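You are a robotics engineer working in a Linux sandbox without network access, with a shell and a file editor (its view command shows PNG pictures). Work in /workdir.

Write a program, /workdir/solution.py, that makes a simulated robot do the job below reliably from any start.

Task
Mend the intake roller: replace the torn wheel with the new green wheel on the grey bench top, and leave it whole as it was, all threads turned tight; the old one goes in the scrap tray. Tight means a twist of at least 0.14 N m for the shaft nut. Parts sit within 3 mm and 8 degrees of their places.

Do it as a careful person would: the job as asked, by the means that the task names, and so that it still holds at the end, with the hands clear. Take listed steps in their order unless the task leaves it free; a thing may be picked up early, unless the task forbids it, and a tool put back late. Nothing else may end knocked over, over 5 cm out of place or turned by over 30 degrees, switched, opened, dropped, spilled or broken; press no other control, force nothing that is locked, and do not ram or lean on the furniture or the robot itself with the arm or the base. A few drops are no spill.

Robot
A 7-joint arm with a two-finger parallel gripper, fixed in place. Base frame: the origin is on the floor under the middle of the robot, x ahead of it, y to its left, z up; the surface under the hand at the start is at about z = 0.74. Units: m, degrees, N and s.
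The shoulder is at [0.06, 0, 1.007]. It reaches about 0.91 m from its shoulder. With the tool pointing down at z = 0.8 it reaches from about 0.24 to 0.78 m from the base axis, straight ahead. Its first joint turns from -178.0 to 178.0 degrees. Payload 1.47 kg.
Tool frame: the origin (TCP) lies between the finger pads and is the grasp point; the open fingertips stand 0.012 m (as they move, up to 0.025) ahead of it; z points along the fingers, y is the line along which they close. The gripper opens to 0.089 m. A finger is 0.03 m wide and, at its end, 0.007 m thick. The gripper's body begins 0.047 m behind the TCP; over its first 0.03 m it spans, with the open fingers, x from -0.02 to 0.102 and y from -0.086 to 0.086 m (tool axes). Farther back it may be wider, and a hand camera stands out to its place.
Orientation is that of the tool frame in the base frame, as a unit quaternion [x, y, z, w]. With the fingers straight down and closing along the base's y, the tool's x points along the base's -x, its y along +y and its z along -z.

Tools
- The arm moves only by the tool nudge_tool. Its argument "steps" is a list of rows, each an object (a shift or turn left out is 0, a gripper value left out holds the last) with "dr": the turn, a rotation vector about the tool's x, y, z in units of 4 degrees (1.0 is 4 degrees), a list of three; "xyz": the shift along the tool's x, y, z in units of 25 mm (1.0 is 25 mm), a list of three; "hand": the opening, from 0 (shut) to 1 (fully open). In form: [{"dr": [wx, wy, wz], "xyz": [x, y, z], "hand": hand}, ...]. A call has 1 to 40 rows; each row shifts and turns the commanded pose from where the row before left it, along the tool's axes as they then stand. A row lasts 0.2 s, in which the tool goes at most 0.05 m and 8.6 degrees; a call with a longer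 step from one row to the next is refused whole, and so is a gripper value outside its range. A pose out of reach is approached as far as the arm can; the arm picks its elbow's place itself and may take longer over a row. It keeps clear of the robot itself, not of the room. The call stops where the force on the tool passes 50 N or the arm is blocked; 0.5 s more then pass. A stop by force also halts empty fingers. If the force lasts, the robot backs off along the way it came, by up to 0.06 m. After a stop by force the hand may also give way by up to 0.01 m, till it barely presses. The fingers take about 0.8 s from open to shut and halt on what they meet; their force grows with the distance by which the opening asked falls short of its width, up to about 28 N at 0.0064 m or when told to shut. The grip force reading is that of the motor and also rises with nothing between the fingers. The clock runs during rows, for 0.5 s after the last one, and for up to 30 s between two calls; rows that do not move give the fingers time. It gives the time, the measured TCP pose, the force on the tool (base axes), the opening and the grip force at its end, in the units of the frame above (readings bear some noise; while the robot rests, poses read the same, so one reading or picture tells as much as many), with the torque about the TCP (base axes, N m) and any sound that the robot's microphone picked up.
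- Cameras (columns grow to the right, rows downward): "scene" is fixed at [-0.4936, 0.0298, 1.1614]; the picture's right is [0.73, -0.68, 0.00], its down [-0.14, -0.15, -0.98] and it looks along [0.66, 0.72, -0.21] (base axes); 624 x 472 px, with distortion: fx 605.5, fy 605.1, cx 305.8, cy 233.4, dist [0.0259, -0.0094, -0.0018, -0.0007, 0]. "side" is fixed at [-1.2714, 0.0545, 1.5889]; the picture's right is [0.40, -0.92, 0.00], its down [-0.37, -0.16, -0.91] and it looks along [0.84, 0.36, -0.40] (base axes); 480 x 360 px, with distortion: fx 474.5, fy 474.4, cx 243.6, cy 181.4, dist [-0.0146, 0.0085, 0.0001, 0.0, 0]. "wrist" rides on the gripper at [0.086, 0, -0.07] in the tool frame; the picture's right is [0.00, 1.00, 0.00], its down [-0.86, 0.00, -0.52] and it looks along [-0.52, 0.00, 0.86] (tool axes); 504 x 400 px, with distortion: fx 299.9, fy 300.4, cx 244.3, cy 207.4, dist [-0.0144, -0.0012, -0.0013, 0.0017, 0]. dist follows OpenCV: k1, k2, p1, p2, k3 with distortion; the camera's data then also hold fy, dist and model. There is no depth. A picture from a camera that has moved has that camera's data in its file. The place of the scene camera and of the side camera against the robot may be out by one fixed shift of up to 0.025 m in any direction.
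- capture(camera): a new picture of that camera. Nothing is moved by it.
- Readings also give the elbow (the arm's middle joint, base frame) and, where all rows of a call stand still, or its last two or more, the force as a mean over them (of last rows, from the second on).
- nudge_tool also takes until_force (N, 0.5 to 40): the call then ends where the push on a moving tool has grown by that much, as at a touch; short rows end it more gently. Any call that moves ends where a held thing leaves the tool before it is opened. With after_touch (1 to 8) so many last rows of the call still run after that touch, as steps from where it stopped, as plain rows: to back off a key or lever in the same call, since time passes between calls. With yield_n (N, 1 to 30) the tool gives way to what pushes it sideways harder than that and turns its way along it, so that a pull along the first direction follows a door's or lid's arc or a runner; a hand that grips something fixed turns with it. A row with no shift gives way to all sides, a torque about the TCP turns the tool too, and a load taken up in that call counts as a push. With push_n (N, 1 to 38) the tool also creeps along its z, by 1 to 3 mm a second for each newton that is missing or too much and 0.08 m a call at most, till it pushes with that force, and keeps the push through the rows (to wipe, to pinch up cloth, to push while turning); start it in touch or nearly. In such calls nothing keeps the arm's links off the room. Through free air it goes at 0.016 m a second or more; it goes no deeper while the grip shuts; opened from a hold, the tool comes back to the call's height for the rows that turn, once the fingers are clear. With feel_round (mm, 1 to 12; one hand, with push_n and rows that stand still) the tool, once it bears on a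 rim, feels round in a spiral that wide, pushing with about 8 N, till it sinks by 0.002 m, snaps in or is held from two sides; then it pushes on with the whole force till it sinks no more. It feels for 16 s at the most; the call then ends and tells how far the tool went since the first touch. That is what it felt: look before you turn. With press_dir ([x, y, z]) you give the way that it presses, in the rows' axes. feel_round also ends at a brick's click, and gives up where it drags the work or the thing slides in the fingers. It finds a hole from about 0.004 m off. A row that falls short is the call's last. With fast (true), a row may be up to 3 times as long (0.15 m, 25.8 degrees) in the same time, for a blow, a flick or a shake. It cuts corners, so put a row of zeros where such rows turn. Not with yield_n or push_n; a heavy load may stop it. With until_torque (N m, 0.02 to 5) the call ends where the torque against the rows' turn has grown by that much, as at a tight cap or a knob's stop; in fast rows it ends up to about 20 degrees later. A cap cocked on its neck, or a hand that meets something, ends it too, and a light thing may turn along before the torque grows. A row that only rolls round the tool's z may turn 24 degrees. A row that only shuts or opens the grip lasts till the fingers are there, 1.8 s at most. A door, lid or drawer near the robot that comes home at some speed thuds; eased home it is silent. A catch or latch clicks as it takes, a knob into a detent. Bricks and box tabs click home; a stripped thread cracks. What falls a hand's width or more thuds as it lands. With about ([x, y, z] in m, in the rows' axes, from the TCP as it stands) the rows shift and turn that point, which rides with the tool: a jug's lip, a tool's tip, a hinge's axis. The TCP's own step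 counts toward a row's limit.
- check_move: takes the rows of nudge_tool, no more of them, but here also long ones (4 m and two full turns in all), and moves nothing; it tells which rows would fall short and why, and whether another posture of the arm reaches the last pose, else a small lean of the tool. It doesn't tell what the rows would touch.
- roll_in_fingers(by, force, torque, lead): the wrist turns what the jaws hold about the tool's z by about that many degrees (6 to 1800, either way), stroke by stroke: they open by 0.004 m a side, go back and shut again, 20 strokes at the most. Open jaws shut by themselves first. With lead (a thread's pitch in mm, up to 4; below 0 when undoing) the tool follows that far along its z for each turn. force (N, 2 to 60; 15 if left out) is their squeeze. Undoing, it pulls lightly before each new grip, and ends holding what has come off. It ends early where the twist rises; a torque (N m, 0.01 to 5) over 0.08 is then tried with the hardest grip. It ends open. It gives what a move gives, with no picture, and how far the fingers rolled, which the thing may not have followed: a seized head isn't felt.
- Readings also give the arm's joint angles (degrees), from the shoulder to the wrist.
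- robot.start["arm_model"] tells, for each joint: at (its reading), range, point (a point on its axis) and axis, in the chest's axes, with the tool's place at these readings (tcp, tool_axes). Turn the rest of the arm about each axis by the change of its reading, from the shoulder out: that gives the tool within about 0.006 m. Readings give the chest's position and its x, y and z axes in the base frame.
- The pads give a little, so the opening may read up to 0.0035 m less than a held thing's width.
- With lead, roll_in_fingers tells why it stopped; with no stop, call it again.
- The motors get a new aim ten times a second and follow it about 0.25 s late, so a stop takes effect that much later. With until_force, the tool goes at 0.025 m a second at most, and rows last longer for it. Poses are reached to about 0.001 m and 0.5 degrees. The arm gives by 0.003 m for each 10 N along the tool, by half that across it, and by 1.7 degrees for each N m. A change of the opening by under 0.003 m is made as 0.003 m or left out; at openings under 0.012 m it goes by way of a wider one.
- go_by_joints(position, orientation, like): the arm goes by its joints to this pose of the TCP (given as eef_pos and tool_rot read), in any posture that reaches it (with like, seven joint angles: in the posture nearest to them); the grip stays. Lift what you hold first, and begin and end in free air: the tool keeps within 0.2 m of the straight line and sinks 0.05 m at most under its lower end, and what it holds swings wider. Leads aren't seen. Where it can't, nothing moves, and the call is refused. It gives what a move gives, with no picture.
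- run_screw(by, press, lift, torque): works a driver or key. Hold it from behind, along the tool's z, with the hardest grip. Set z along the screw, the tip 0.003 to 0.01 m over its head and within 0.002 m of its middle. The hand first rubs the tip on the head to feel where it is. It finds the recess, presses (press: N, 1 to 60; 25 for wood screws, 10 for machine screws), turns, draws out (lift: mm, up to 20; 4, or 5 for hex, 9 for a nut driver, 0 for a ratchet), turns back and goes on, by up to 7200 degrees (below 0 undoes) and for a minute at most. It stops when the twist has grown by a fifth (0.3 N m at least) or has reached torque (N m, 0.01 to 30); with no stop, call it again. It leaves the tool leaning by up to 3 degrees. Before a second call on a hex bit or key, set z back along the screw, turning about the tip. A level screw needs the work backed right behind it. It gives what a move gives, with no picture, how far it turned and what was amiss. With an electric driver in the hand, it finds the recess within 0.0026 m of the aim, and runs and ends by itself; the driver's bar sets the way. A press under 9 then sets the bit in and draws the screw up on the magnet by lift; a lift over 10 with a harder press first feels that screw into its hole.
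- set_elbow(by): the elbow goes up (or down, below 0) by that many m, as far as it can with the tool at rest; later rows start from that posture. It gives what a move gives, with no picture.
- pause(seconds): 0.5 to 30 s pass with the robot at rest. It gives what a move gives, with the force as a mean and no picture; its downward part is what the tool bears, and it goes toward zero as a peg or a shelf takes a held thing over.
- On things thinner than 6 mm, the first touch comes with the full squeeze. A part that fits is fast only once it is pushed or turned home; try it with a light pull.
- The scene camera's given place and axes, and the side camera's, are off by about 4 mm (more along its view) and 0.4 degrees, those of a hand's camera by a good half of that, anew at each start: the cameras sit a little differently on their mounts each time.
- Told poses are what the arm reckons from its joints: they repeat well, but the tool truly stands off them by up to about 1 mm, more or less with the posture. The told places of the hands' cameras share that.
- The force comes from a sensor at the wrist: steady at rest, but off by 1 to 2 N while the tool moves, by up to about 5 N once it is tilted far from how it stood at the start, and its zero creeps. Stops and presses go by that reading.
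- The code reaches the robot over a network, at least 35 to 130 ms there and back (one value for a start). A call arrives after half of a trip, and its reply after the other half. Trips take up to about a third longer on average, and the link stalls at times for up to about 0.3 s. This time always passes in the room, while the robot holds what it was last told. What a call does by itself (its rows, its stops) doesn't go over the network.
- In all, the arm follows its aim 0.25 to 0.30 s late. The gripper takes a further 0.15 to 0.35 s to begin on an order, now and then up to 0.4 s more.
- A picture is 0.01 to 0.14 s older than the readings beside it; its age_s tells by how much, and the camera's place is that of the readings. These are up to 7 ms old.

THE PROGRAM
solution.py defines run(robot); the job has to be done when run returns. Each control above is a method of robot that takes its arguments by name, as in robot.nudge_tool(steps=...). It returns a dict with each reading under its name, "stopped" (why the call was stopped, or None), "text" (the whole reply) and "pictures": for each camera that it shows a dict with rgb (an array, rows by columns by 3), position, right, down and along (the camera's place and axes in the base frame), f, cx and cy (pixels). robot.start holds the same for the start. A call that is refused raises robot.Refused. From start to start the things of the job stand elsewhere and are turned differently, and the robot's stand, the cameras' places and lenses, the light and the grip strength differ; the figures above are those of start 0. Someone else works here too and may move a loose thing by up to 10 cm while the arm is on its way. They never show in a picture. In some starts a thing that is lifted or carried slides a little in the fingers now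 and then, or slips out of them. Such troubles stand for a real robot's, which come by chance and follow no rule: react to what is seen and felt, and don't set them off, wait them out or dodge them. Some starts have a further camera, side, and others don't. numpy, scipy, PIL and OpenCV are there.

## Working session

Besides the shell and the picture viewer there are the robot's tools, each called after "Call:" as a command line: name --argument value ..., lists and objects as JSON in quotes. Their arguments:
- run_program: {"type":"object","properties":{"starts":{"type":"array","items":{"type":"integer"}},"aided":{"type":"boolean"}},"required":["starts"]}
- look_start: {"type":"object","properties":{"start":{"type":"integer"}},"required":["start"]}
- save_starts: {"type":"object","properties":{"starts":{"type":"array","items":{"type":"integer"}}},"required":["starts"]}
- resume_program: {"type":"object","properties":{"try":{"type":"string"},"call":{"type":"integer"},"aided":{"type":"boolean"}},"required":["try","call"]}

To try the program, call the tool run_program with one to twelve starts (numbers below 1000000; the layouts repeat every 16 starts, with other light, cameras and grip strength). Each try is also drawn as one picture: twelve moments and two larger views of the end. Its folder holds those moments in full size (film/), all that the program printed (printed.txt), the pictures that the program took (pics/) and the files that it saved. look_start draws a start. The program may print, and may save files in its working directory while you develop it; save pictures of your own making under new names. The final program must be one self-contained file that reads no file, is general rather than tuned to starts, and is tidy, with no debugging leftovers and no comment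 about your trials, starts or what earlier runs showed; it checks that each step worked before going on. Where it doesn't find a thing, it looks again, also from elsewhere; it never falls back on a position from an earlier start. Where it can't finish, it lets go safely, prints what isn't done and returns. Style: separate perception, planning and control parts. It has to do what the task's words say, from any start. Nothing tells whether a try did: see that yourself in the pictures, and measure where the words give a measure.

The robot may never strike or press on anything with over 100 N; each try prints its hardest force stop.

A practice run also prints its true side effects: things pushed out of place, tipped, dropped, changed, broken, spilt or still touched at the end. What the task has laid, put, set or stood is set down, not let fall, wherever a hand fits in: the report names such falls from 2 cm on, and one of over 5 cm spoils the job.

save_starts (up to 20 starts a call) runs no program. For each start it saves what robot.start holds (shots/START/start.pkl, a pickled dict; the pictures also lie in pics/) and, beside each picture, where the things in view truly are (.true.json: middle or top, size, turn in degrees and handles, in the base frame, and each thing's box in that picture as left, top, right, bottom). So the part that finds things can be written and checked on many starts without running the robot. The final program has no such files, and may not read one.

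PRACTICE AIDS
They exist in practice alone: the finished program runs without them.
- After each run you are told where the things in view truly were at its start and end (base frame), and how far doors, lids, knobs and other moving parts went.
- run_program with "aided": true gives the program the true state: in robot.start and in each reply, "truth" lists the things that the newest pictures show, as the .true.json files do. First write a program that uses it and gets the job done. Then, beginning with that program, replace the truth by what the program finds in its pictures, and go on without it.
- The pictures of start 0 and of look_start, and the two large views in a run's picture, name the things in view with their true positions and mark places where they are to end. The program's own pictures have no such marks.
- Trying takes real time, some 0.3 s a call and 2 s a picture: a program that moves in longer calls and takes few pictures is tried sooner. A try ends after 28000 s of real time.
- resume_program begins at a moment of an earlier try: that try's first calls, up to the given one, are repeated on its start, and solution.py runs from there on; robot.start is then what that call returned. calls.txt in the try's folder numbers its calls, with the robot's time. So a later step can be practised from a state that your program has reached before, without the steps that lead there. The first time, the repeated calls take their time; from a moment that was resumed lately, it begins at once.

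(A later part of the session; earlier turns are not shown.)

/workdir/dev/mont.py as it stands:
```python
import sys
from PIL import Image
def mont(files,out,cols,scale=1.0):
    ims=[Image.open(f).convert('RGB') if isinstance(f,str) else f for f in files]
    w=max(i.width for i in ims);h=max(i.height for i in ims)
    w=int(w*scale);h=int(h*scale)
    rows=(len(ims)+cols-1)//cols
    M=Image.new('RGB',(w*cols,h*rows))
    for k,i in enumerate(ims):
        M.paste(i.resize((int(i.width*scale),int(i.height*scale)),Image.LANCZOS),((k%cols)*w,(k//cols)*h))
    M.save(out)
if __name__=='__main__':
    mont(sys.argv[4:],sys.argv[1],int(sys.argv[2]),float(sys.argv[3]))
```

View /workdir/dev/z.png

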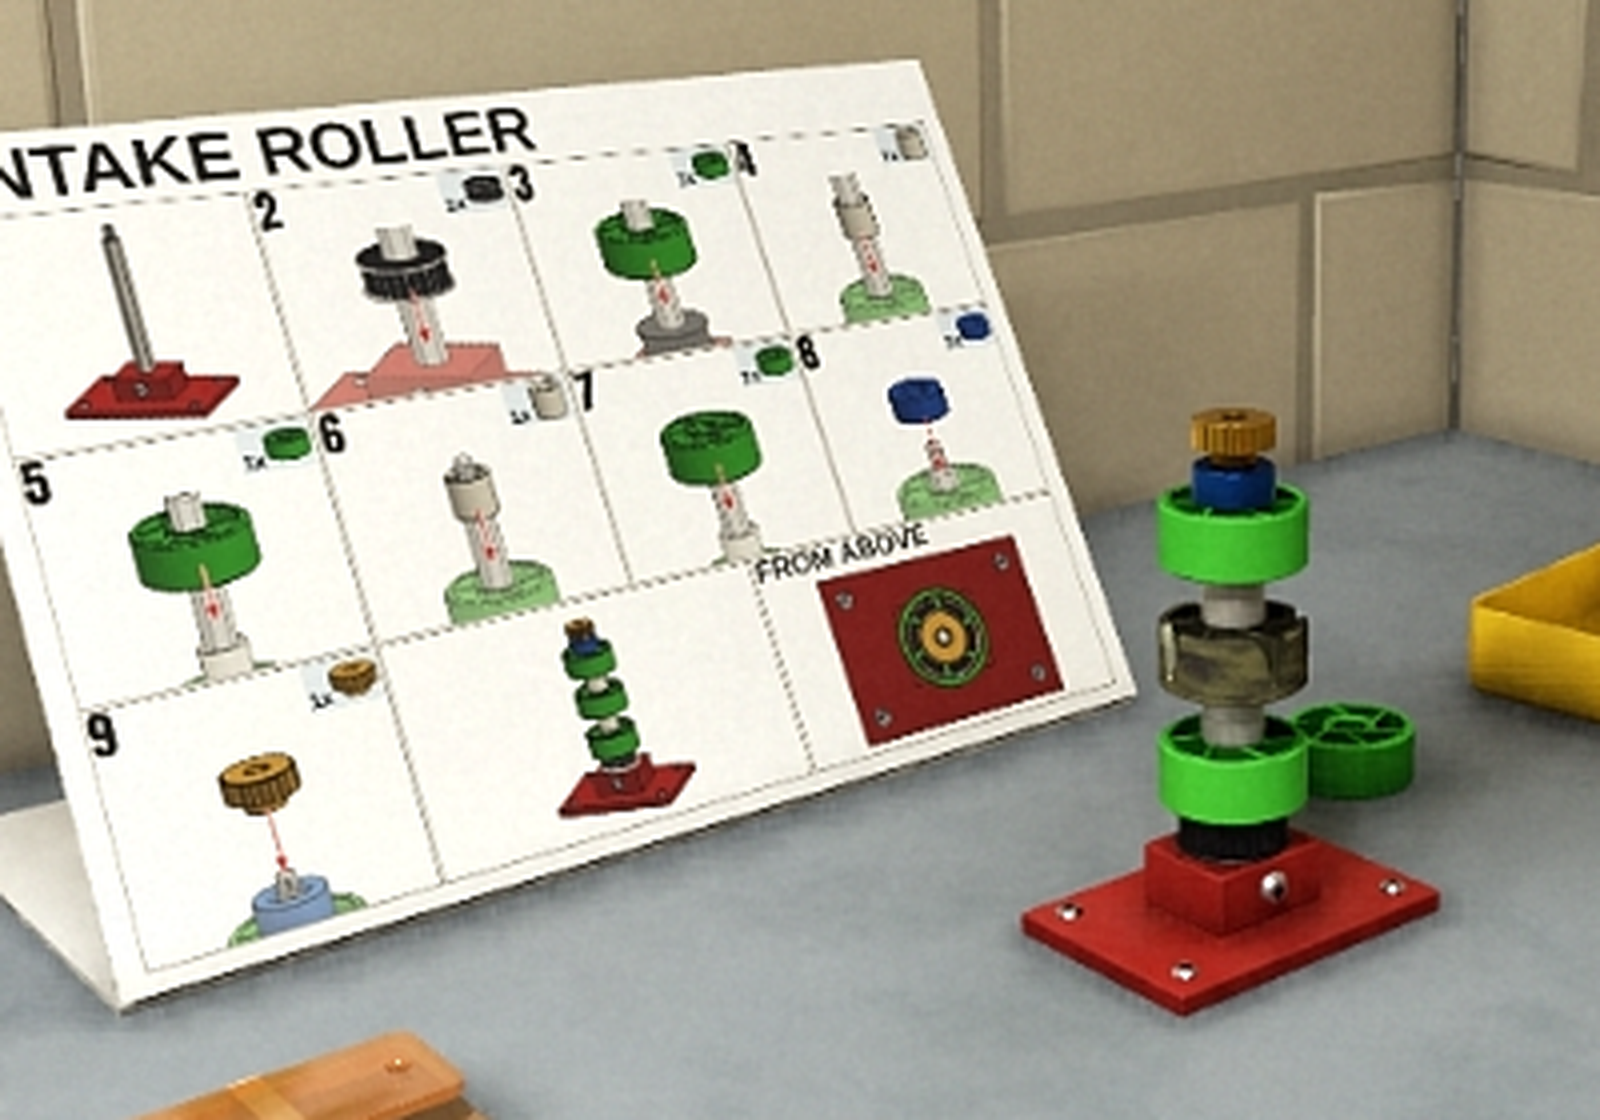

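View /workdir/dev/m_side.png

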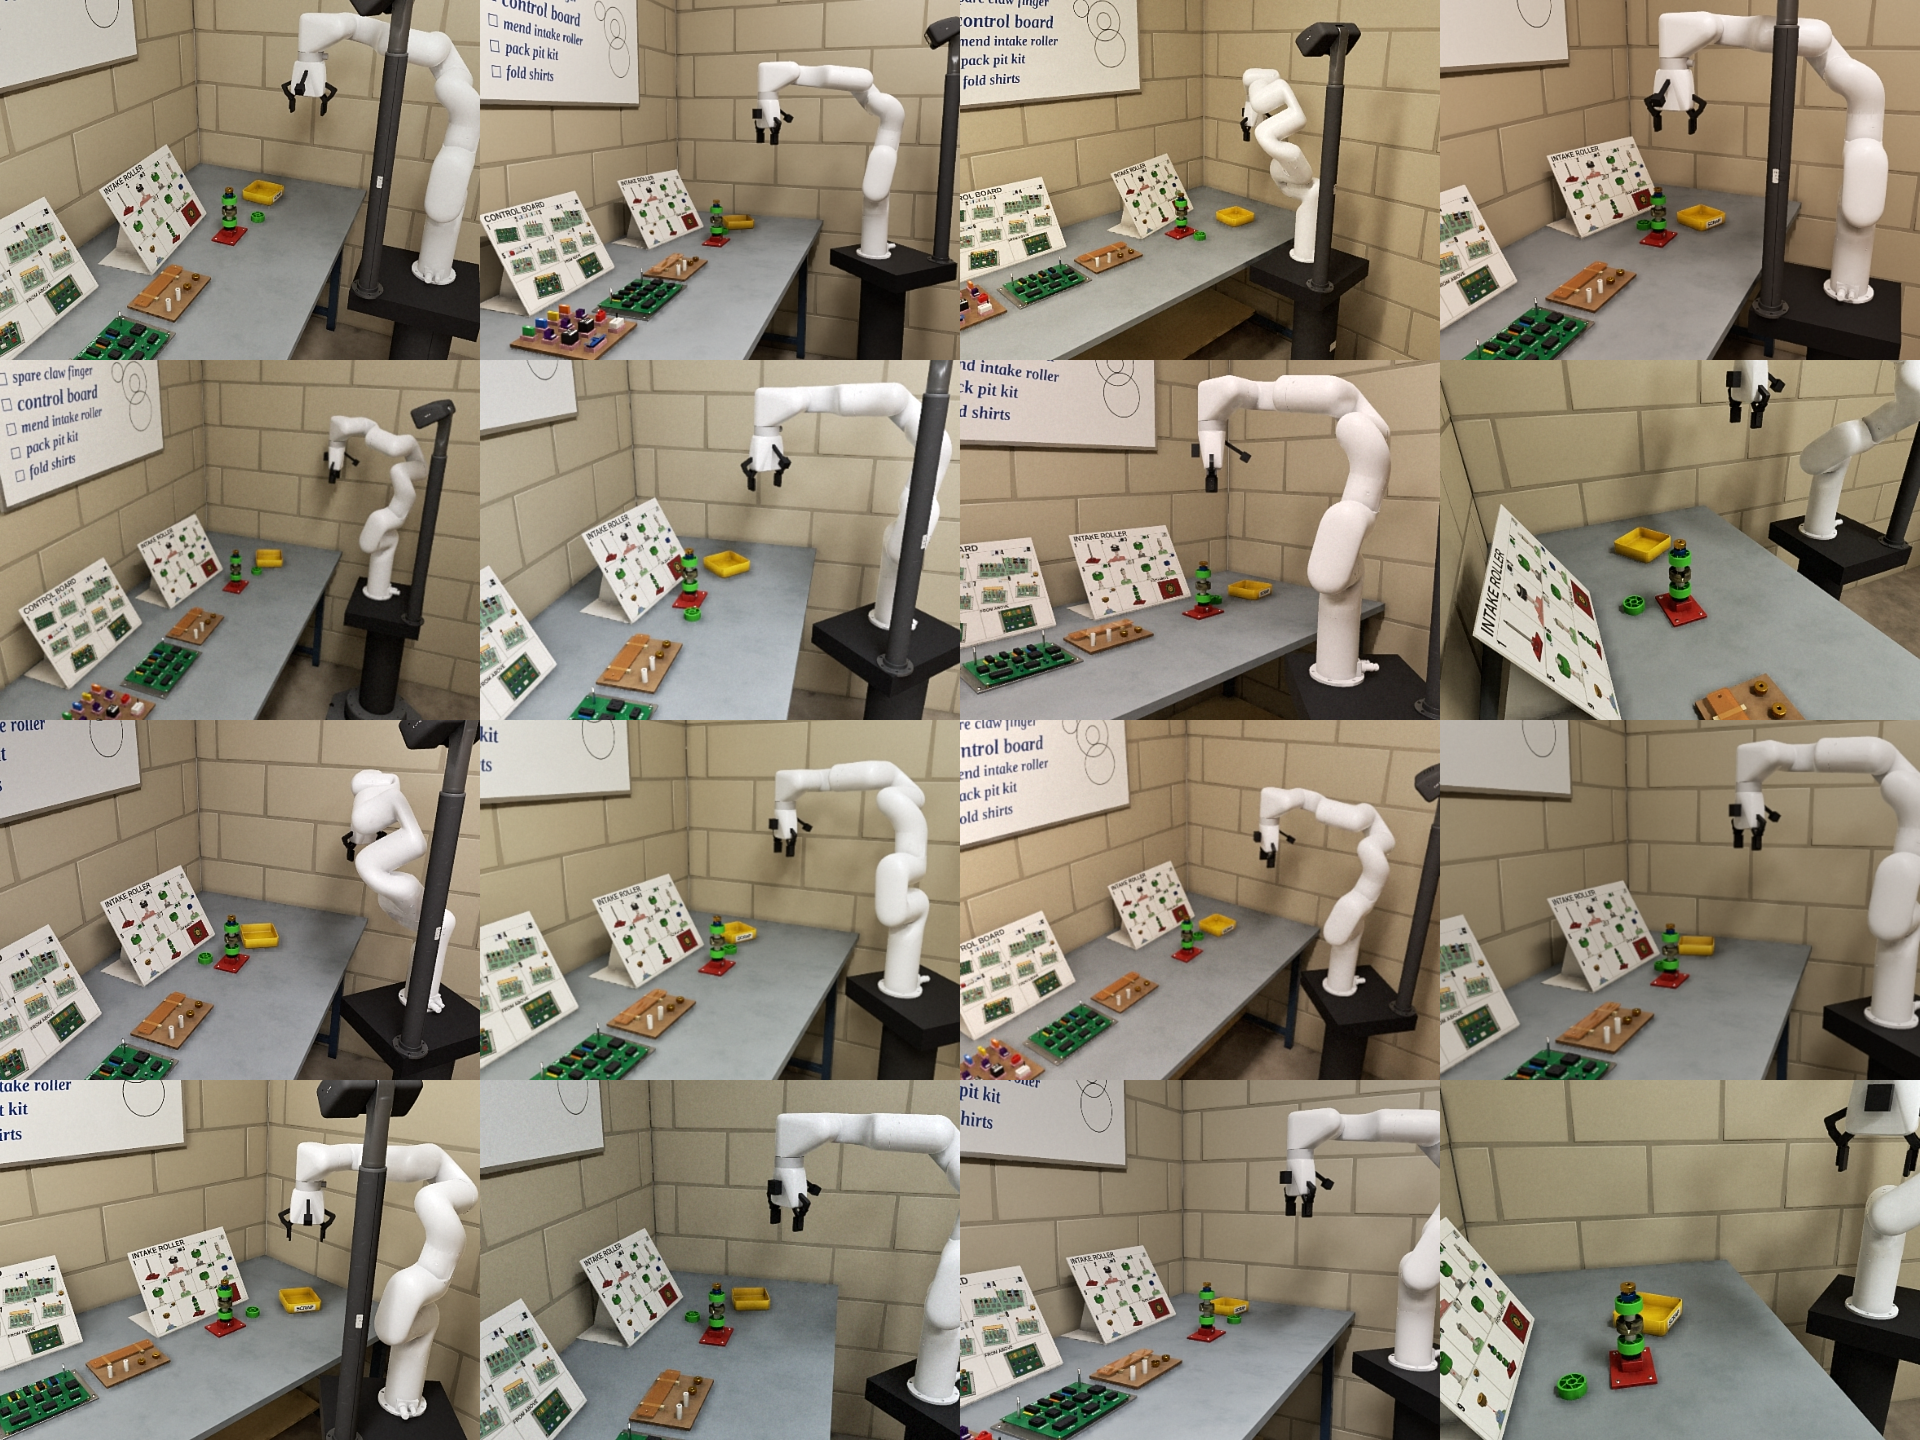

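```bash
cd /workdir && cat > dev/lib0.py <<'E'
import numpy as np, pickle, time
from scipy.spatial.transform import Rotation as Rot
np.set_printoptions(precision=4,suppress=True,linewidth=200)
UP=np.array([0,0,1.0])
def orient(az,tilt):
    a,t=np.radians(az),np.radians(tilt)
    r=np.array([np.cos(a),np.sin(a),0]); z=np.sin(t)*r-np.cos(t)*UP; x=np.cos(t)*r+np.sin(t)*UP
    return np.column_stack([x,np.cross(z,x),z])
def azim(p): return np.degrees(np.arctan2(p[1],p[0]-0.06))
class Arm:
    def __init__(s,robot):
        s.r=robot; s.last=robot.start; s.n=0; s.truth={}; s.sync(); s.note(robot.start)
    def note(s,r):
        s.last=r
        return r
    @property
    def p(s): return np.array(s.last['eef_pos'])
    @property
    def R(s): return Rot.from_quat(s.last['tool_rot']).as_matrix()
    def sync(s): s.cp,s.cR=s.p,s.R
    def show(s,tag):
        r=s.last
        print(tag,'t',r['t'],'p',s.p,'err',((s.p-s.cp)*1000).round(1),'rerr',np.degrees(Rot.from_matrix(s.R@s.cR.T).as_rotvec()).round(2),'F',r['force'],'T',r['ft_torque'],'op',r['opening'],r['finger_force'],'stop',r['stopped'])
    def rows(s,p,R,step,turn,hand):
        d=np.asarray(p)-s.cp; rv=Rot.from_matrix(s.cR.T@R).as_rotvec()
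        n=max(1,int(np.ceil(np.linalg.norm(d)/step)),int(np.ceil(np.degrees(np.linalg.norm(rv))/turn)))
        out=[];Rk=s.cR
        for k in range(n):
            row={'xyz':(Rk.T@d/n/0.025).tolist(),'dr':(np.degrees(rv)/n/4).tolist()}
            if hand is not None: row['hand']=hand
            out.append(row); Rk=Rk@Rot.from_rotvec(rv/n).as_matrix()
        return out
    def move(s,p,R=None,step=0.03,turn=7,hand=None,settle=0,tag='mv',**kw):
        R=s.cR if R is None else R
        rows=s.rows(p,R,step,turn,hand)+[{}]*settle
        for i in range(0,len(rows),40):
            r=s.note(s.r.nudge_tool(steps=rows[i:i+40],**kw))
            if r['stopped']: break
        s.cp,s.cR=np.array(p,float),R
        s.show(tag)
        if r['stopped']: s.sync()
        return r
    def grip(s,w,tag='grip'):
        r=s.note(s.r.nudge_tool(steps=[{'hand':float(np.clip(w/0.089,0,1))}])); s.show(tag); return r
    def joints(s,p,R,like=None):
        kw={} if like is None else {'like':like}
        r=s.note(s.r.go_by_joints(position=list(map(float,p)),orientation=Rot.from_matrix(R).as_quat().tolist(),**kw)); s.cp,s.cR=np.array(p,float),R; s.show('joints'); print(r['joint angles']); return r
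    def snap(s,name,cam='wrist'):
        r=s.r.capture(camera=cam)
        d=dict(r); d['state']={k:v for k,v in s.last.items() if k!='pictures'}
        pickle.dump(d,open(f'{name}.pkl','wb')); return r
def things(r,name):
    T=r['truth']; T=T['things'] if isinstance(T,dict) else T
    return [t for t in T if t['name']==name]
E
cat > dev/e1.py <<'E'
def run(robot):
    A=Arm(robot)
    print(robot.start['truth'])
    c=np.array(things(robot.start,'shaft nut')[0]['centre']); az=azim(c)
    w=[t for t in things(robot.start,'green wheel') if t['centre'][2]<0.76][0]; w=np.array(w['centre'])
    r=A.joints(c*[0.85,0.85,0]+[0,0,1.1],orient(az,31),like=[az,0,0,80,0,50,0]); print(r['text'])
    r=A.snap('a0'); print(r['text'],list(r))
    r=A.move(w+[0,0,0.05],orient(azim(w),31)); print(r['text'],list(r),list(r['pictures']))
    A.snap('a1')
    A.move(w+[0,0,0.25])
    A.move(c+[0,0,0.06],orient(az,31)); A.snap('a2')
    A.move(c+[0,0,0.06],orient(az,0)); A.snap('a3')
    A.move(c+[0,0,0.019],hand=0.5,step=0.01); A.snap('a4')
    A.grip(0.024); A.snap('a5'); A.snap('s5','scene')
    for k in range(3):
        r=A.note(robot.roll_in_fingers(by=-1800,lead=-1.25,force=25)); print(r['text']); A.sync()
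        A.snap(f'b{k}')
        if r['finger_force']>5 and r['opening']<0.03: break
    A.move(A.p+[0,0,0.04],step=0.005,until_force=8); A.snap('a6'); A.snap('s6','scene')
E
cat dev/lib0.py dev/e1.py > solution.py
```

```text
(no output)
```

Call:
run_program --starts '[0]' --aided true

```text
start 0: the program ran to its end; ended at 218 s after 23 calls; force stops 0; side effects: ir nut is still touched; picture: runs/002_start0/film.png
truly, at the start (base frame, m): roller pulley middle [0.018, 0.665, 0.778], turned 0.0 degrees; green wheel middle [0.018, 0.665, 0.797], turned 0.0 degrees; hex spacer middle [0.018, 0.665, 0.818], turned 0.0 degrees; green wheel middle [0.164, 0.619, 0.751], turned 108.0 degrees; hex spacer middle [0.018, 0.665, 0.86], turned 0.0 degrees; green wheel middle [0.018, 0.665, 0.88], turned 0.0 degrees; shaft collar middle [0.018, 0.665, 0.897], turned 0.0 degrees; shaft nut middle [0.018, 0.665, 0.912], turned 0.0 degrees; torn wheel middle [0.018, 0.665, 0.839], turned 0.0 degrees; scrap tray top [0.353, 0.672, 0.744], turned -6.0 degrees
truly, at the end (base frame, m): roller pulley middle [0.018, 0.665, 0.778], turned 0.0 degrees; green wheel middle [0.018, 0.665, 0.797], turned 0.0 degrees; hex spacer middle [0.018, 0.665, 0.818], turned 0.0 degrees; green wheel middle [0.164, 0.619, 0.751], turned 108.0 degrees; hex spacer middle [0.018, 0.665, 0.86], turned 0.0 degrees; green wheel middle [0.018, 0.665, 0.88], turned 0.0 degrees; shaft collar middle [0.018, 0.665, 0.897], turned 0.0 degrees; shaft nut middle [0.017, 0.665, 0.965], turned 163.0 degrees; torn wheel middle [0.018, 0.665, 0.839], turned 0.0 degrees; intake roller leaflet middle [-0.092, 0.891, 0.873], turned 5.0 degrees; guard nut middle [-0.271, 0.64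, 0.758], turned 0.0 degrees; guard nut middle [-0.321, 0.64, 0.758], turned 0.0 degrees; scrap tray middle [0.353, 0.672, 0.76], turned -6.0 degrees; fuse guard middle [-0.346, 0.716, 0.763], turned 0.0 degrees; guard board middle [-0.346, 0.68, 0.751], turned 0.0 degrees; white standoff middle [-0.371, 0.64, 0.768], turned 0.0 degrees
est position: [0.0001, 0.0001, 1.007]
chest axes: [[1.0, 0.0, 0.0], [0.0, 1.0, -0.0001], [0.0, 0.0001, 1.0]] ['stopped', 'text', 't', 'eef_pos', 'tool_rot', 'force', 'ft_torque', 'opening', 'finger_force', 'joint angles', 'elbow', "joints allow a turn about the tool's z of", 'chest position', 'chest axes', 'truth', 'pictures'] []
mv t 8.3 p [0.1642 0.6183 1.0006] err [ 0.2 -0.7 -0.4] rerr [ 0.05  0.24 -0.16] F [0.3, 0.5, 0.1] T [-0.1, 0.07, 0.01] op 0.0888 0.1 stop None
mv t 10.2 p [0.0187 0.6644 0.9713] err [ 0.7 -0.6 -0.7] rerr [-0.32  0.11  0.2 ] F [0.6, 0.4, 0.1] T [-0.09, 0.12, 0.04] op 0.0888 0.0 stop None
mv t 12.2 p [0.018  0.6641 0.9721] err [ 0.  -0.9  0.1] rerr [0.16 0.17 0.11] F [0.1, 0.6, -0.1] T [-0.08, 0.03, -0.01] op 0.0888 0.1 stop None
mv t 14.6 p [0.0177 0.6643 0.9308] err [-0.3 -0.7 -0.2] rerr [ 0.07  0.25 -0.05] F [0.3, 0.5, 0.2] T [-0.08, 0.04, 0.0] op 0.044 0.0 stop None
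grip t 16.8 p [0.0175 0.6643 0.931 ] err [-0.5 -0.7  0. ] rerr [ 0.07  0.25 -0.05] F [0.4, 0.7, 0.1] T [-0.11, 0.09, 0.0] op 0.028 13.5 stop None
t: 92.2
eef_pos: [0.0175, 0.6649, 0.9351]
tool_rot: [-0.668, 0.744, 0.0, 0.004]
force: [0.4, -0.1, 0.7]
mean force: [0.37, 0.23, 0.52]
ft_torque: [0.01, 0.06, 0.01]
opening: 0.0416
finger_force: 0.0
joint angles: [70.9, 49.9, 43.7, 59.3, -32.7, 81.3, -156.0]
elbow: [0.1071, 0.247, 1.1671]
chest position: [0.0001, 0.0001, 1.007]
chest axes: [[1.0, 0.0, 0.0], [0.0, 1.0, 0.0], [0.0, 0.0, 1.0]]
fingers rolled: -891.0
strokes: 7
t: 154.7
eef_pos: [0.0176, 0.6653, 0.9391]
tool_rot: [-0.668, 0.744, 0.005, -0.002]
force: [0.5, 0.1, 0.2]
mean force: [0.52, 0.09, 0.37]
ft_torque: [-0.01, 0.07, 0.0]
opening: 0.042
finger_force: 0.1
joint angles: [70.4, 50.5, 45.1, 58.2, -33.0, 82.3, -156.1]
elbow: [0.1091, 0.2481, 1.1649]
chest position: [0.0001, 0.0001, 1.007]
chest axes: [[1.0, 0.0, 0.0], [0.0, 1.0, 0.0], [0.0, 0.0, 1.0]]
fingers rolled: -720.0
strokes: 5
t: 215.0
eef_pos: [0.0171, 0.6645, 0.9458]
tool_rot: [-0.673, 0.74, -0.004, -0.003]
force: [0.2, 0.4, -0.1]
ft_torque: [-0.06, 0.02, 0.0]
opening: 0.028
finger_force: 28.3
joint angles: [71.9, 51.0, 44.6, 55.4, -33.1, 84.9, -157.2]
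elbow: [0.1032, 0.25, 1.1622]
chest position: [0.0001, 0.0001, 1.007]
chest axes: [[1.0, 0.0, 0.0], [0.0, 1.0, 0.0], [0.0, 0.0, 1.0]]
fingers rolled: -720.0
strokes: 5
stopped: it has come off its thread and is still held
mv t 217.6 p [0.0175 0.6649 0.9861] err [0.4 0.4 0.3] rerr [0. 0. 0.] F [0.4, -0.3, -0.2] T [0.06, 0.07, 0.0] op 0.028 28.1 stop None
```

```bash
cd /workdir && ls runs/002_start0 runs/002_start0/*/ | head -80; head -c 5000 runs/002_start0/printed.txt | tail -c 3600; cat runs/002_start0/calls.txt | cut -c1-150; python3 dev/mont.py dev/z.png 4 1 runs/002_start0/pics/*wrist.png
```

```text
runs/002_start0:
a0.pkl
a1.pkl
a2.pkl
a3.pkl
a4.pkl
a5.pkl
a6.pkl
b0.pkl
b1.pkl
b2.pkl
calls.txt
film
film.png
pics
printed.txt
s5.pkl
s6.pkl
solution.py

runs/002_start0/film/:
00_0s.png
01_6s.png
02_6s.png
03_12s.png
04_17s.png
05_92s.png
06_92s.png
07_155s.png
08_215s.png
09_218s.png
10_218s.png
11_218s.png

runs/002_start0/pics/:
000_scene.json
000_scene.png
000_side.json
000_side.png
000_wrist.json
000_wrist.png
002_wrist.json
002_wrist.png
005_wrist.json
005_wrist.png
008_wrist.json
008_wrist.png
011_wrist.json
011_wrist.png
013_wrist.json
013_wrist.png
015_wrist.json
015_wrist.png
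016_scene.json
016_scene.png
019_wrist.json
019_wrist.png
022_wrist.json
022_wrist.png
025_wrist.json
025_wrist.png
027_wrist.json
027_wrist.png
028_scene.json
028_scene.png
': [0.124, 0.124], 'yaw': -6.0}]
joints t 2.7 p [0.015  0.5654 1.1001] err [-0.3  0.1  0.1] rerr [-0.16  0.09 -0.31] F [-0.2, 0.7, 0.0] T [-0.1, 0.01, -0.02] op 0.0888 0.1 stop None
[82.8, -5.3, 11.5, 112.9, 0.8, 41.5, 0.7]
t: 2.7
eef_pos: [0.015, 0.5654, 1.1001]
tool_rot: [0.662, 0.701, 0.182, -0.194]
force: [-0.2, 0.7, 0.0]
ft_torque: [-0.1, 0.01, -0.02]
opening: 0.0888
finger_force: 0.1
joint angles: [82.8, -5.3, 11.5, 112.9, 0.8, 41.5, 0.7]
elbow: [0.0529, 0.025, 1.3031]
chest position: [0.0001, 0.0001, 1.007]
chest axes: [[1.0, 0.0, 0.0], [0.0, 1.0, 0.0], [0.0, 0.0, 1.0]]
taken ['stopped', 'text', 'taken', 'truth', 'pictures']
mv t 6.0 p [0.163  0.6199 0.801 ] err [-1.   0.9  0. ] rerr [ 0.05  0.24 -0.16] F [0.5, 0.4, -0.1] T [-0.06, 0.1, 0.03] op 0.0888 0.0 stop None
t: 6.0
eef_pos: [0.163, 0.6199, 0.801]
tool_rot: [0.737, 0.621, 0.203, -0.174]
force: [0.5, 0.4, -0.1]
ft_torque: [-0.06, 0.1, 0.03]
opening: 0.0888
finger_force: 0.0
joint angles: [77.6, 31.3, 1.8, 118.4, -8.8, -0.7, 7.4]
elbow: [0.1012, 0.1928, 1.2302]
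joints allow a turn about the tool's z of: [230.0, -230.0]
chest position: [0.0001, 0.0001, 1.007]
chest axes: [[1.0, 0.0, 0.0], [0.0, 1.0, -0.0001], [0.0, 0.0001, 1.0]] ['stopped', 'text', 't', 'eef_pos', 'tool_rot', 'force', 'ft_torque', 'opening', 'finger_force', 'joint angles', 'elbow', "joints allow a turn about the tool's z of", 'chest position', 'chest axes', 'truth', 'pictures'] []
mv t 8.3 p [0.1642 0.6183 1.0006] err [ 0.2 -0.7 -0.4] rerr [ 0.05  0.24 -0.16] F [0.3, 0.5, 0.1] T [-0.1, 0.07, 0.01] op 0.0888 0.1 stop None
mv t 10.2 p [0.0187 0.6644 0.9713] err [ 0.7 -0.6 -0.7] rerr [-0.32  0.11  0.2 ] F [0.6, 0.4, 0.1] T [-0.09, 0.12, 0.04] op 0.0888 0.0 stop None
mv t 12.2 p [0.018  0.6641 0.9721] err [ 0.  -0.9  0.1] rerr [0.16 0.17 0.11] F [0.1, 0.6, -0.1] T [-0.08, 0.03, -0.01] op 0.0888 0.1 stop None
mv t 14.6 p [0.0177 0.6643 0.9308] err [-0.3 -0.7 -0.2] rerr [ 0.07  0.25 -0.05] F [0.3, 0.5, 0.2] T [-0.08, 0.04, 0.0] op 0.044 0.0 stop None
grip t 16.8 p [0.0175 0.6643 0.931 ] err [-0.5 -0.7  0. ] rerr [ 0.07  0.25 -0.05] F [0.4, 0.7, 0.1] T [-0.11, 0.09, 0.0] op 0.028 13.5 stop None
t: 92.2
eef_pos: [0.0175, 0.6649, 0.9351]
tool_rot: [-0.668, 0.744, 0.0, 0.004]
force: [0.4, -0.1, 0.7]
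mean force: [0.37, 0.23, 0.52]
ft_torque: [0.01, 0.06, 0.01]
opening: 0.0416
finger_force: 0.0
joint angles: [70.9, 49.9, 43.7, 59.3, -32.7, 81.3, -156.0]
elbow: [0.1071, 0.247, 1.1671]
chest position: [0.0001, 0.0001, 1.007]
chest axes: [[1.0, 0.0, 0.0], [0.0, 1.0, 0.0], [0.0, 0.0, 1.0]]
fingers rolled: -891.0
strokes: 7
t: 154.7
eef_pos: [0.0176, 0.6653, 0.9391]
tool_rot: [-0.668, 0.744, 0.005, -0.002]
force: [0.5, 0.1, 0.2]
mean force: [0.52, 0.09, 0.37]
ft_torque: [-0.01, 0.07, 0.0]
opening: 0.042
finger_force: 0.1
joint angles: [70.4, 50.5, 45.1, 58.2, -33.0, 82.3, -156.1]
elbow: [0.1091, 0.2481, 1.1649]
chest position: [0.0001, 0.0001, 1.007]
chest axes: [[1.0, 0.0, 0.0], [0.0, 1.0, 0.0], [0.0, 0.0, 1.0]]
fingers rolled: -720.0
strokes: 5
t: 215.0
eef_pos: [0.0171, 0.6645, 0.9458]
tool_rot: [-0.673, 0.74, -0.004, -0.003]
force: [0.2, 0.4, -0.1]
ft_torque: [-0.06, 0.02, 0.0]
opening: 0.028
finger_force: 28.3
joint angles: [71.9, 51.0, 44.6, 55.4, -33.1, 84.9, -157.2]
elbow: [0.1032, 0.25, 1.1622]
chest position: [0.0001, 0.0001, 1.007]
chest axes: [[1.0, 0.0, 0.0], [0.0, 1.0, 0.0], [0.0, 0.0, 1.0]]
fingers rolled: -720.0
strokes: 5
stopped: it has come off its thread and is still held
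mv t 217.6 p [0.0175 0.6649 0.9861] err [0.4 0.4 0.3] rerr [0. 0. 0.] F [0.4, -0.3, -0.2] T [0.06, 0.07, 0.0] op 0.028 28.1 stop None
1 2.7 s go_by_joints
2 2.9 s capture
3 6.0 s nudge_tool
4 6.1 s capture
5 8.3 s nudge_tool
6 10.2 s nudge_tool
7 10.4 s capture
8 12.2 s nudge_tool
9 12.3 s capture
10 14.6 s nudge_tool
11 14.7 s capture
12 16.8 s nudge_tool
13 16.9 s capture
14 17.1 s capture
15 92.2 s roll_in_fingers
16 92.3 s capture
17 154.7 s roll_in_fingers
18 154.8 s capture
19 215.0 s roll_in_fingers
20 215.2 s capture
21 217.6 s nudge_tool
22 217.8 s capture
23 218.0 s capture
```

View /workdir/dev/z.png

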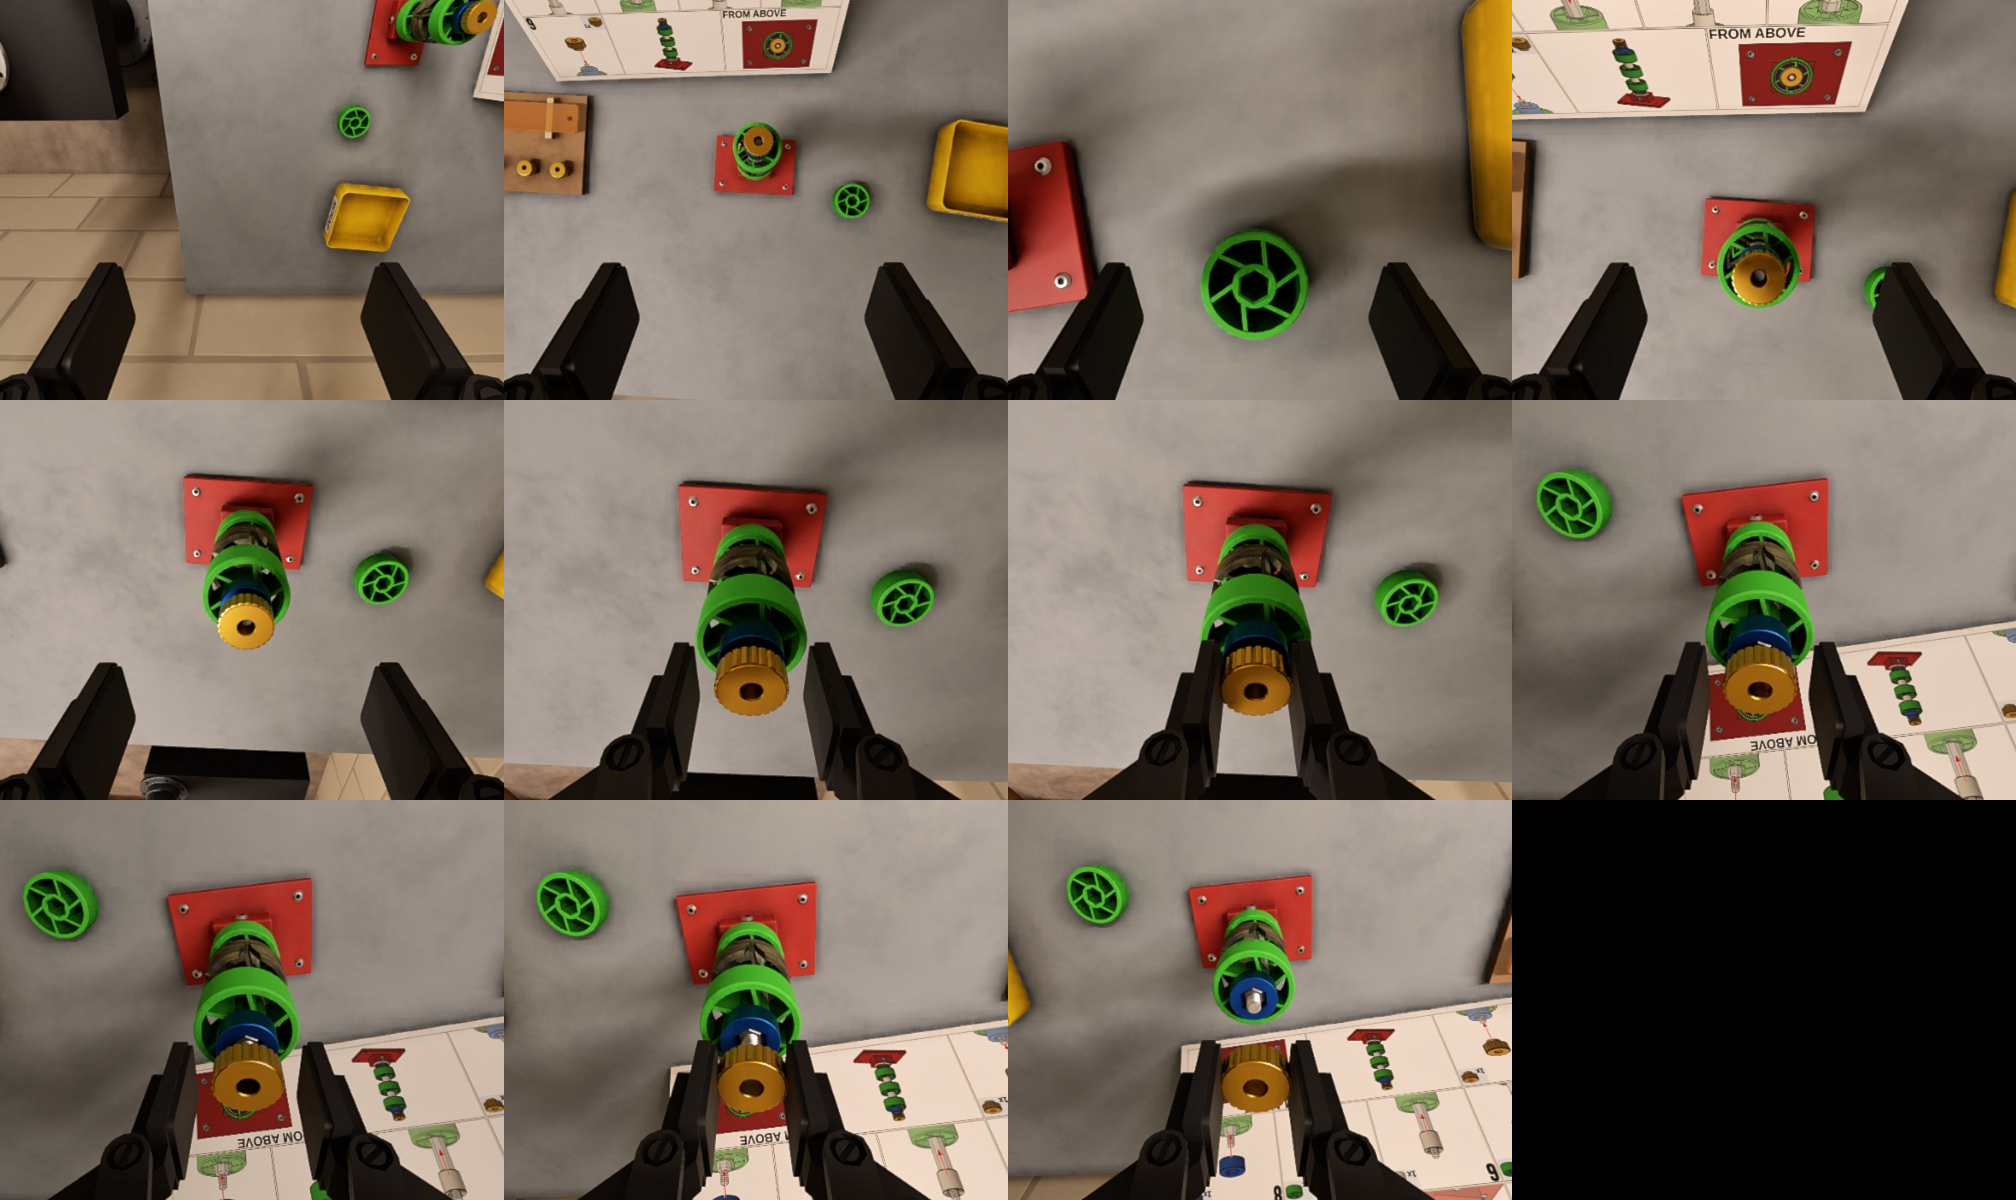

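```bash
cd /workdir && python3 -c "
import pickle,numpy as np
from PIL import Image
from scipy.spatial.transform import Rotation as Rot
np.set_printoptions(precision=4,suppress=True)
import sys; sys.path.insert(0,'dev'); from mont import mont
for n in 'a0 a1 a2 a3 a5 b0 b1 b2 a6'.split():
    d=pickle.load(open(f'runs/002_start0/{n}.pkl','rb'))
    p=d['pictures']['wrist']; s=d['state']; R=Rot.from_quat(s['tool_rot']).as_matrix()
    print(n,[(t['centre'],t['yaw'],t['foot_top_z']) for t in d['truth'] if t['name']=='shaft nut'],s['eef_pos'],R.T@(p['position']-s['eef_pos']),R.T@p['along'],R.T@p['right'])
print(d['truth'][0], d['text'])
L=lambda n:Image.fromarray(list(pickle.load(open(f'runs/002_start0/{n}.pkl','rb'))['pictures'].values())[0]['rgb'])
mont([L('a1').crop((180,220,310,350)),L('a6').crop((180,120,310,250)),L('b2').crop((180,190,310,320)),L('s6').crop((200,200,330,330))],'dev/z.png',4,3.8)
"
```

```text
a0 [([0.018, 0.665, 0.912], 0.0, [0.905, 0.92])] [0.015, 0.5654, 1.1001] [ 0.0845 -0.     -0.0696] [-0.519   0.0005  0.8548] [0.001  1.     0.0002]
a1 [([0.018, 0.665, 0.912], 0.0, [0.905, 0.92])] [0.163, 0.6199, 0.801] [ 0.083   0.001  -0.0694] [-0.5198 -0.0004  0.8543] [-0.0009  1.     -0.0001]
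a2 [([0.018, 0.665, 0.912], 0.0, [0.905, 0.92])] [0.0187, 0.6644, 0.9713] [ 0.0846 -0.0015 -0.0703] [-0.517   0.0004  0.856 ] [-0.0006  1.     -0.0009]
a3 [([0.018, 0.665, 0.912], 0.0, [0.905, 0.92])] [0.018, 0.6641, 0.9721] [ 0.0852 -0.0002 -0.0691] [-0.5195 -0.0015  0.8545] [-0.0018  1.      0.0006]
a5 [([0.018, 0.665, 0.912], 0.0, [0.905, 0.92])] [0.0175, 0.6643, 0.931] [ 0.0849 -0.0003 -0.0693] [-0.5177 -0.      0.8556] [0.0002 1.     0.0002]
b0 [([0.018, 0.665, 0.915], 163.0, [0.908, 0.923])] [0.0175, 0.6649, 0.9351] [ 0.0865  0.0001 -0.0691] [-0.517   0.0007  0.856 ] [ 0.0003  1.     -0.0006]
b1 [([0.018, 0.665, 0.918], 162.0, [0.91, 0.925])] [0.0176, 0.6653, 0.9391] [ 0.0866 -0.0001 -0.0691] [-0.515  -0.0008  0.8572] [-0.0011  0.9999  0.0003]
b2 [([0.017, 0.665, 0.925], 163.0, [0.917, 0.932])] [0.0171, 0.6645, 0.9458] [ 0.0865  0.0002 -0.0691] [-0.516   0.0009  0.8566] [ 0.0004  1.     -0.001 ]
a6 [([0.017, 0.665, 0.965], 163.0, [0.957, 0.973])] [0.0175, 0.6649, 0.9861] [ 0.0865  0.0004 -0.0693] [-0.5159  0.0004  0.8567] [ 0.0001  1.     -0.0005]
{'name': 'roller pulley', 'centre': [0.018, 0.665, 0.778], 'size': [0.04, 0.04, 0.016], 'yaw': 0.0, 'tilt': 0, 'foot_top_z': [0.77, 0.786]} taken
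```

View /workdir/dev/z.png

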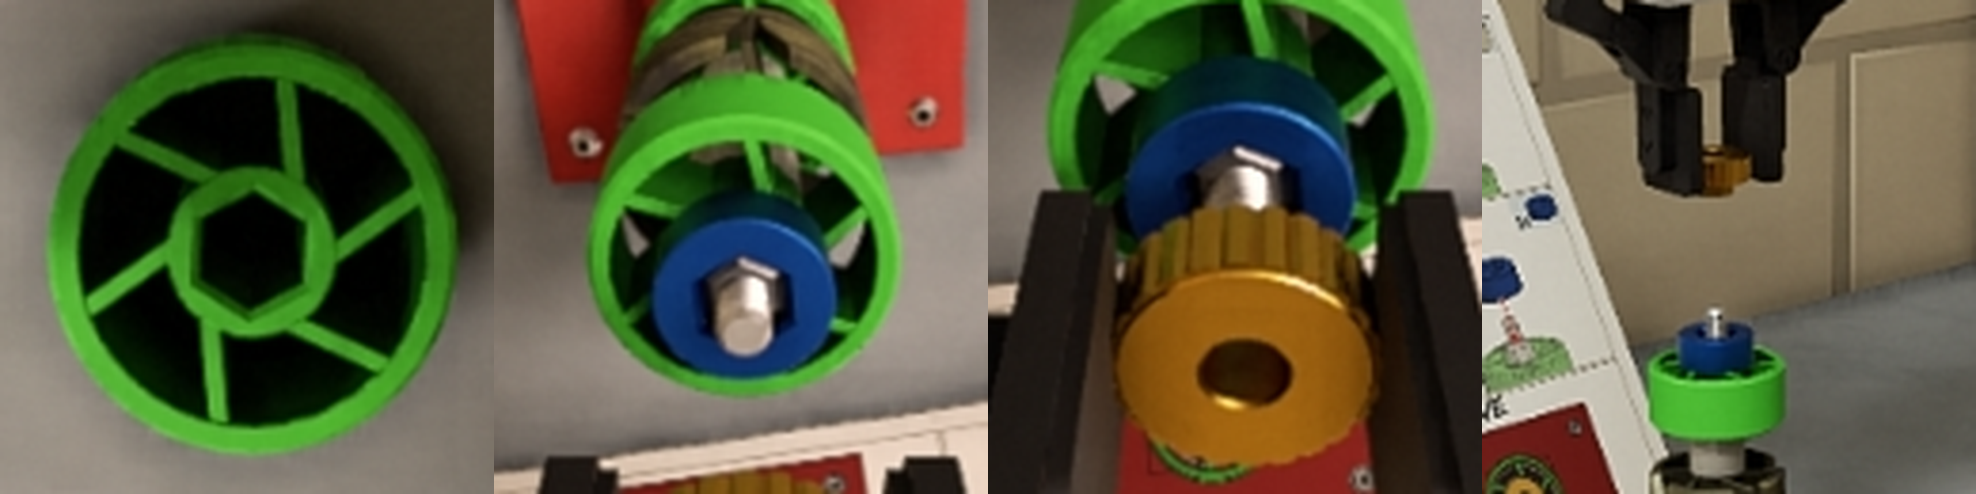

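```bash
cd /workdir && cat > dev/e2.py <<'E'
def run(robot):
    A=Arm(robot)
    def cam(tag):
        r=A.snap(tag); p=r['pictures']['wrist']
        print('   cam',tag,((p['position']-A.p-A.R@[0.086,0,-0.07])*1000).round(1))
    def pause(t=0.5):
        A.note(robot.pause(seconds=t)); A.show('  pause')
    P=np.array([-0.13,0.425,0.98])
    A.joints(P+[0,0,0.05],orient(137,0),like=[110,0,0,80,0,80,0]); pause(); pause(); cam('c0')
    A.move(P); pause(); pause();cam('c1'); A.snap('g0','scene')
    A.grip(0.028); A.snap('g1','scene')
    A.move(P,orient(47,0)); pause(); cam('c2'); A.snap('g2','scene')
    A.grip(0.065); A.snap('g3','scene')
    A.move([0.1,0.55,0.98],orient(85,31)); pause(); cam('c3')
    for d in [0.0003,0.0003,0.0003,-0.0003,-0.0003,-0.0003,0,0,0.001,-0.001]:
        A.move(A.cp+[d,d,0],tag=f'small{d}')
    for d in [-0.02,-0.02,-0.02,0.02,0.02,0.02]:
        A.move(A.cp+[0,0,d],tag=f'z{d}',step=0.005)
    pause(); cam('c4')
    for d in [-0.06,0.06]:
        A.move(A.cp+[0,0,d],tag=f'z{d}',step=0.005,until_force=5)
    A.move([0.3,0.45,0.82],orient(60,31)); pause(); pause(); cam('c5')
    A.grip(0.028)
    A.move([0.3,0.45,0.76],until_force=3,step=0.002); print(A.last['text']); pause()
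    A.move(A.cp+[0,0,0.02]); A.grip(0.051)
    A.move([0.3,0.45,0.76],until_force=3,step=0.001); pause()
    A.move(A.cp+[0,0,0.02],orient(60,0)); A.grip(0.028)
    A.move([0.3,0.45,0.755],until_force=3,step=0.001); pause()
    A.move(A.cp+[0,0,0.02]);  A.grip(0.0); cam('c6')
E
cat dev/lib0.py dev/e2.py > solution.py
```

```text
(no output)
```

Call:
run_program --starts '[0]' --aided true

```text
start 0: the program ran to its end; ended at 82 s after 58 calls; force stops 0; side effects: none; picture: runs/003_start0/film.png
truly, at the start (base frame, m): roller pulley middle [0.018, 0.665, 0.778], turned 0.0 degrees; green wheel middle [0.018, 0.665, 0.797], turned 0.0 degrees; hex spacer middle [0.018, 0.665, 0.818], turned 0.0 degrees; green wheel middle [0.164, 0.619, 0.751], turned 108.0 degrees; hex spacer middle [0.018, 0.665, 0.86], turned 0.0 degrees; green wheel middle [0.018, 0.665, 0.88], turned 0.0 degrees; shaft collar middle [0.018, 0.665, 0.897], turned 0.0 degrees; shaft nut middle [0.018, 0.665, 0.912], turned 0.0 degrees; torn wheel middle [0.018, 0.665, 0.839], turned 0.0 degrees; scrap tray top [0.353, 0.672, 0.744], turned -6.0 degrees
truly, at the end (base frame, m): roller pulley middle [0.018, 0.665, 0.778], turned 0.0 degrees; green wheel middle [0.018, 0.665, 0.797], turned 0.0 degrees; hex spacer middle [0.018, 0.665, 0.818], turned 0.0 degrees; green wheel middle [0.164, 0.619, 0.751], turned 108.0 degrees; hex spacer middle [0.018, 0.665, 0.86], turned 0.0 degrees; green wheel middle [0.018, 0.665, 0.88], turned 0.0 degrees; shaft collar middle [0.018, 0.665, 0.897], turned 0.0 degrees; shaft nut middle [0.018, 0.665, 0.912], turned 0.0 degrees; torn wheel middle [0.018, 0.665, 0.839], turned 0.0 degrees; scrap tray middle [0.353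, 0.672, 0.76], turned -6.0 degrees
ine, as far along as the tool got
t: 59.2
eef_pos: [0.2999, 0.4505, 0.7694]
tool_rot: [0.834, 0.483, 0.232, -0.131]
force: [0.0, 0.3, 0.8]
ft_torque: [-0.05, 0.06, 0.0]
opening: 0.0284
finger_force: 0.0
joint angles: [72.4, 23.3, -12.9, 143.1, -13.2, -17.3, 15.5]
elbow: [0.1199, 0.1521, 1.2559]
joints allow a turn about the tool's z of: [290.0, -300.0]
chest position: [0.0001, 0.0001, 1.007]
chest axes: [[1.0, 0.0, 0.0], [0.0, 1.0, 0.0], [0.0, 0.0, 1.0]]
stops so far: 2
stopped in row 28: the force on the tool changed by as much as was asked; the commanded pose now lies on the row's line, as far along as the tool got
  pause t 60.3 p [0.2999 0.4504 0.7694] err [ 0.  -0.1  0. ] rerr [0. 0. 0.] F [-0.3, 0.3, 0.7] T [-0.06, 0.04, -0.01] op 0.0284 1.0 stop None
mv t 61.2 p [0.3006 0.4497 0.7896] err [ 0.7 -0.8  0.2] rerr [0. 0. 0.] F [0.2, 0.2, 0.5] T [-0.07, 0.07, 0.0] op 0.0284 0.2 stop None
grip t 62.6 p [0.3002 0.4499 0.7894] err [ 0.3 -0.6  0. ] rerr [0. 0. 0.] F [0.1, 0.3, 0.1] T [-0.07, 0.05, 0.0] op 0.0512 0.0 stop None
mv t 68.7 p [0.2999 0.4506 0.7673] err [-0.1  0.6  7.3] rerr [0.04 0.15 0.04] F [0.4, 0.3, 0.6] T [-0.09, 0.11, 0.03] op 0.0512 0.2 stop stopped in row 26: the force on the tool changed by as much as was asked; the commanded pose now lies on the row's line, as far along as the tool got
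  pause t 69.8 p [0.3    0.4506 0.7673] err [0.1 0.  0. ] rerr [0. 0. 0.] F [0.3, 0.6, 0.7] T [-0.1, 0.12, 0.02] op 0.0512 0.4 stop None
mv t 71.6 p [0.2996 0.4496 0.7875] err [-0.3 -1.   0.2] rerr [ 0.16 -0.04  0.  ] F [-0.3, -0.2, 0.3] T [0.0, -0.01, -0.01] op 0.0512 0.2 stop None
grip t 72.9 p [0.2997 0.4498 0.7873] err [-0.2 -0.8  0. ] rerr [-0.06  0.1  -0.1 ] F [0.2, 0.2, 0.5] T [-0.04, 0.04, 0.0] op 0.0284 0.1 stop None
mv t 78.4 p [0.3001 0.4505 0.7652] err [ 0.1  0.5 10.2] rerr [-0.06  0.1  -0.1 ] F [0.3, 0.2, 1.3] T [-0.03, 0.05, 0.0] op 0.0284 0.1 stop stopped in row 24: the force on the tool changed by as much as was asked; the commanded pose now lies on the row's line, as far along as the tool got
  pause t 79.6 p [0.3001 0.4506 0.7652] err [0.  0.1 0. ] rerr [0. 0. 0.] F [0.2, 0.1, 1.1] T [-0.03, 0.03, -0.01] op 0.0284 0.1 stop None
mv t 80.4 p [0.2993 0.4498 0.7846] err [-0.8 -0.7 -0.6] rerr [ 0.16 -0.04 -0.06] F [0.3, -0.1, 0.1] T [0.01, 0.05, 0.0] op 0.0284 0.1 stop None
grip t 81.9 p [0.2994 0.45   0.7849] err [-0.7 -0.5 -0.3] rerr [ 0.31 -0.08 -0.06] F [0.4, 0.2, 0.3] T [-0.03, 0.06, 0.0] op 0.0 20.4 stop None
   cam c6 [-0.4 -1.  -0.7]
```

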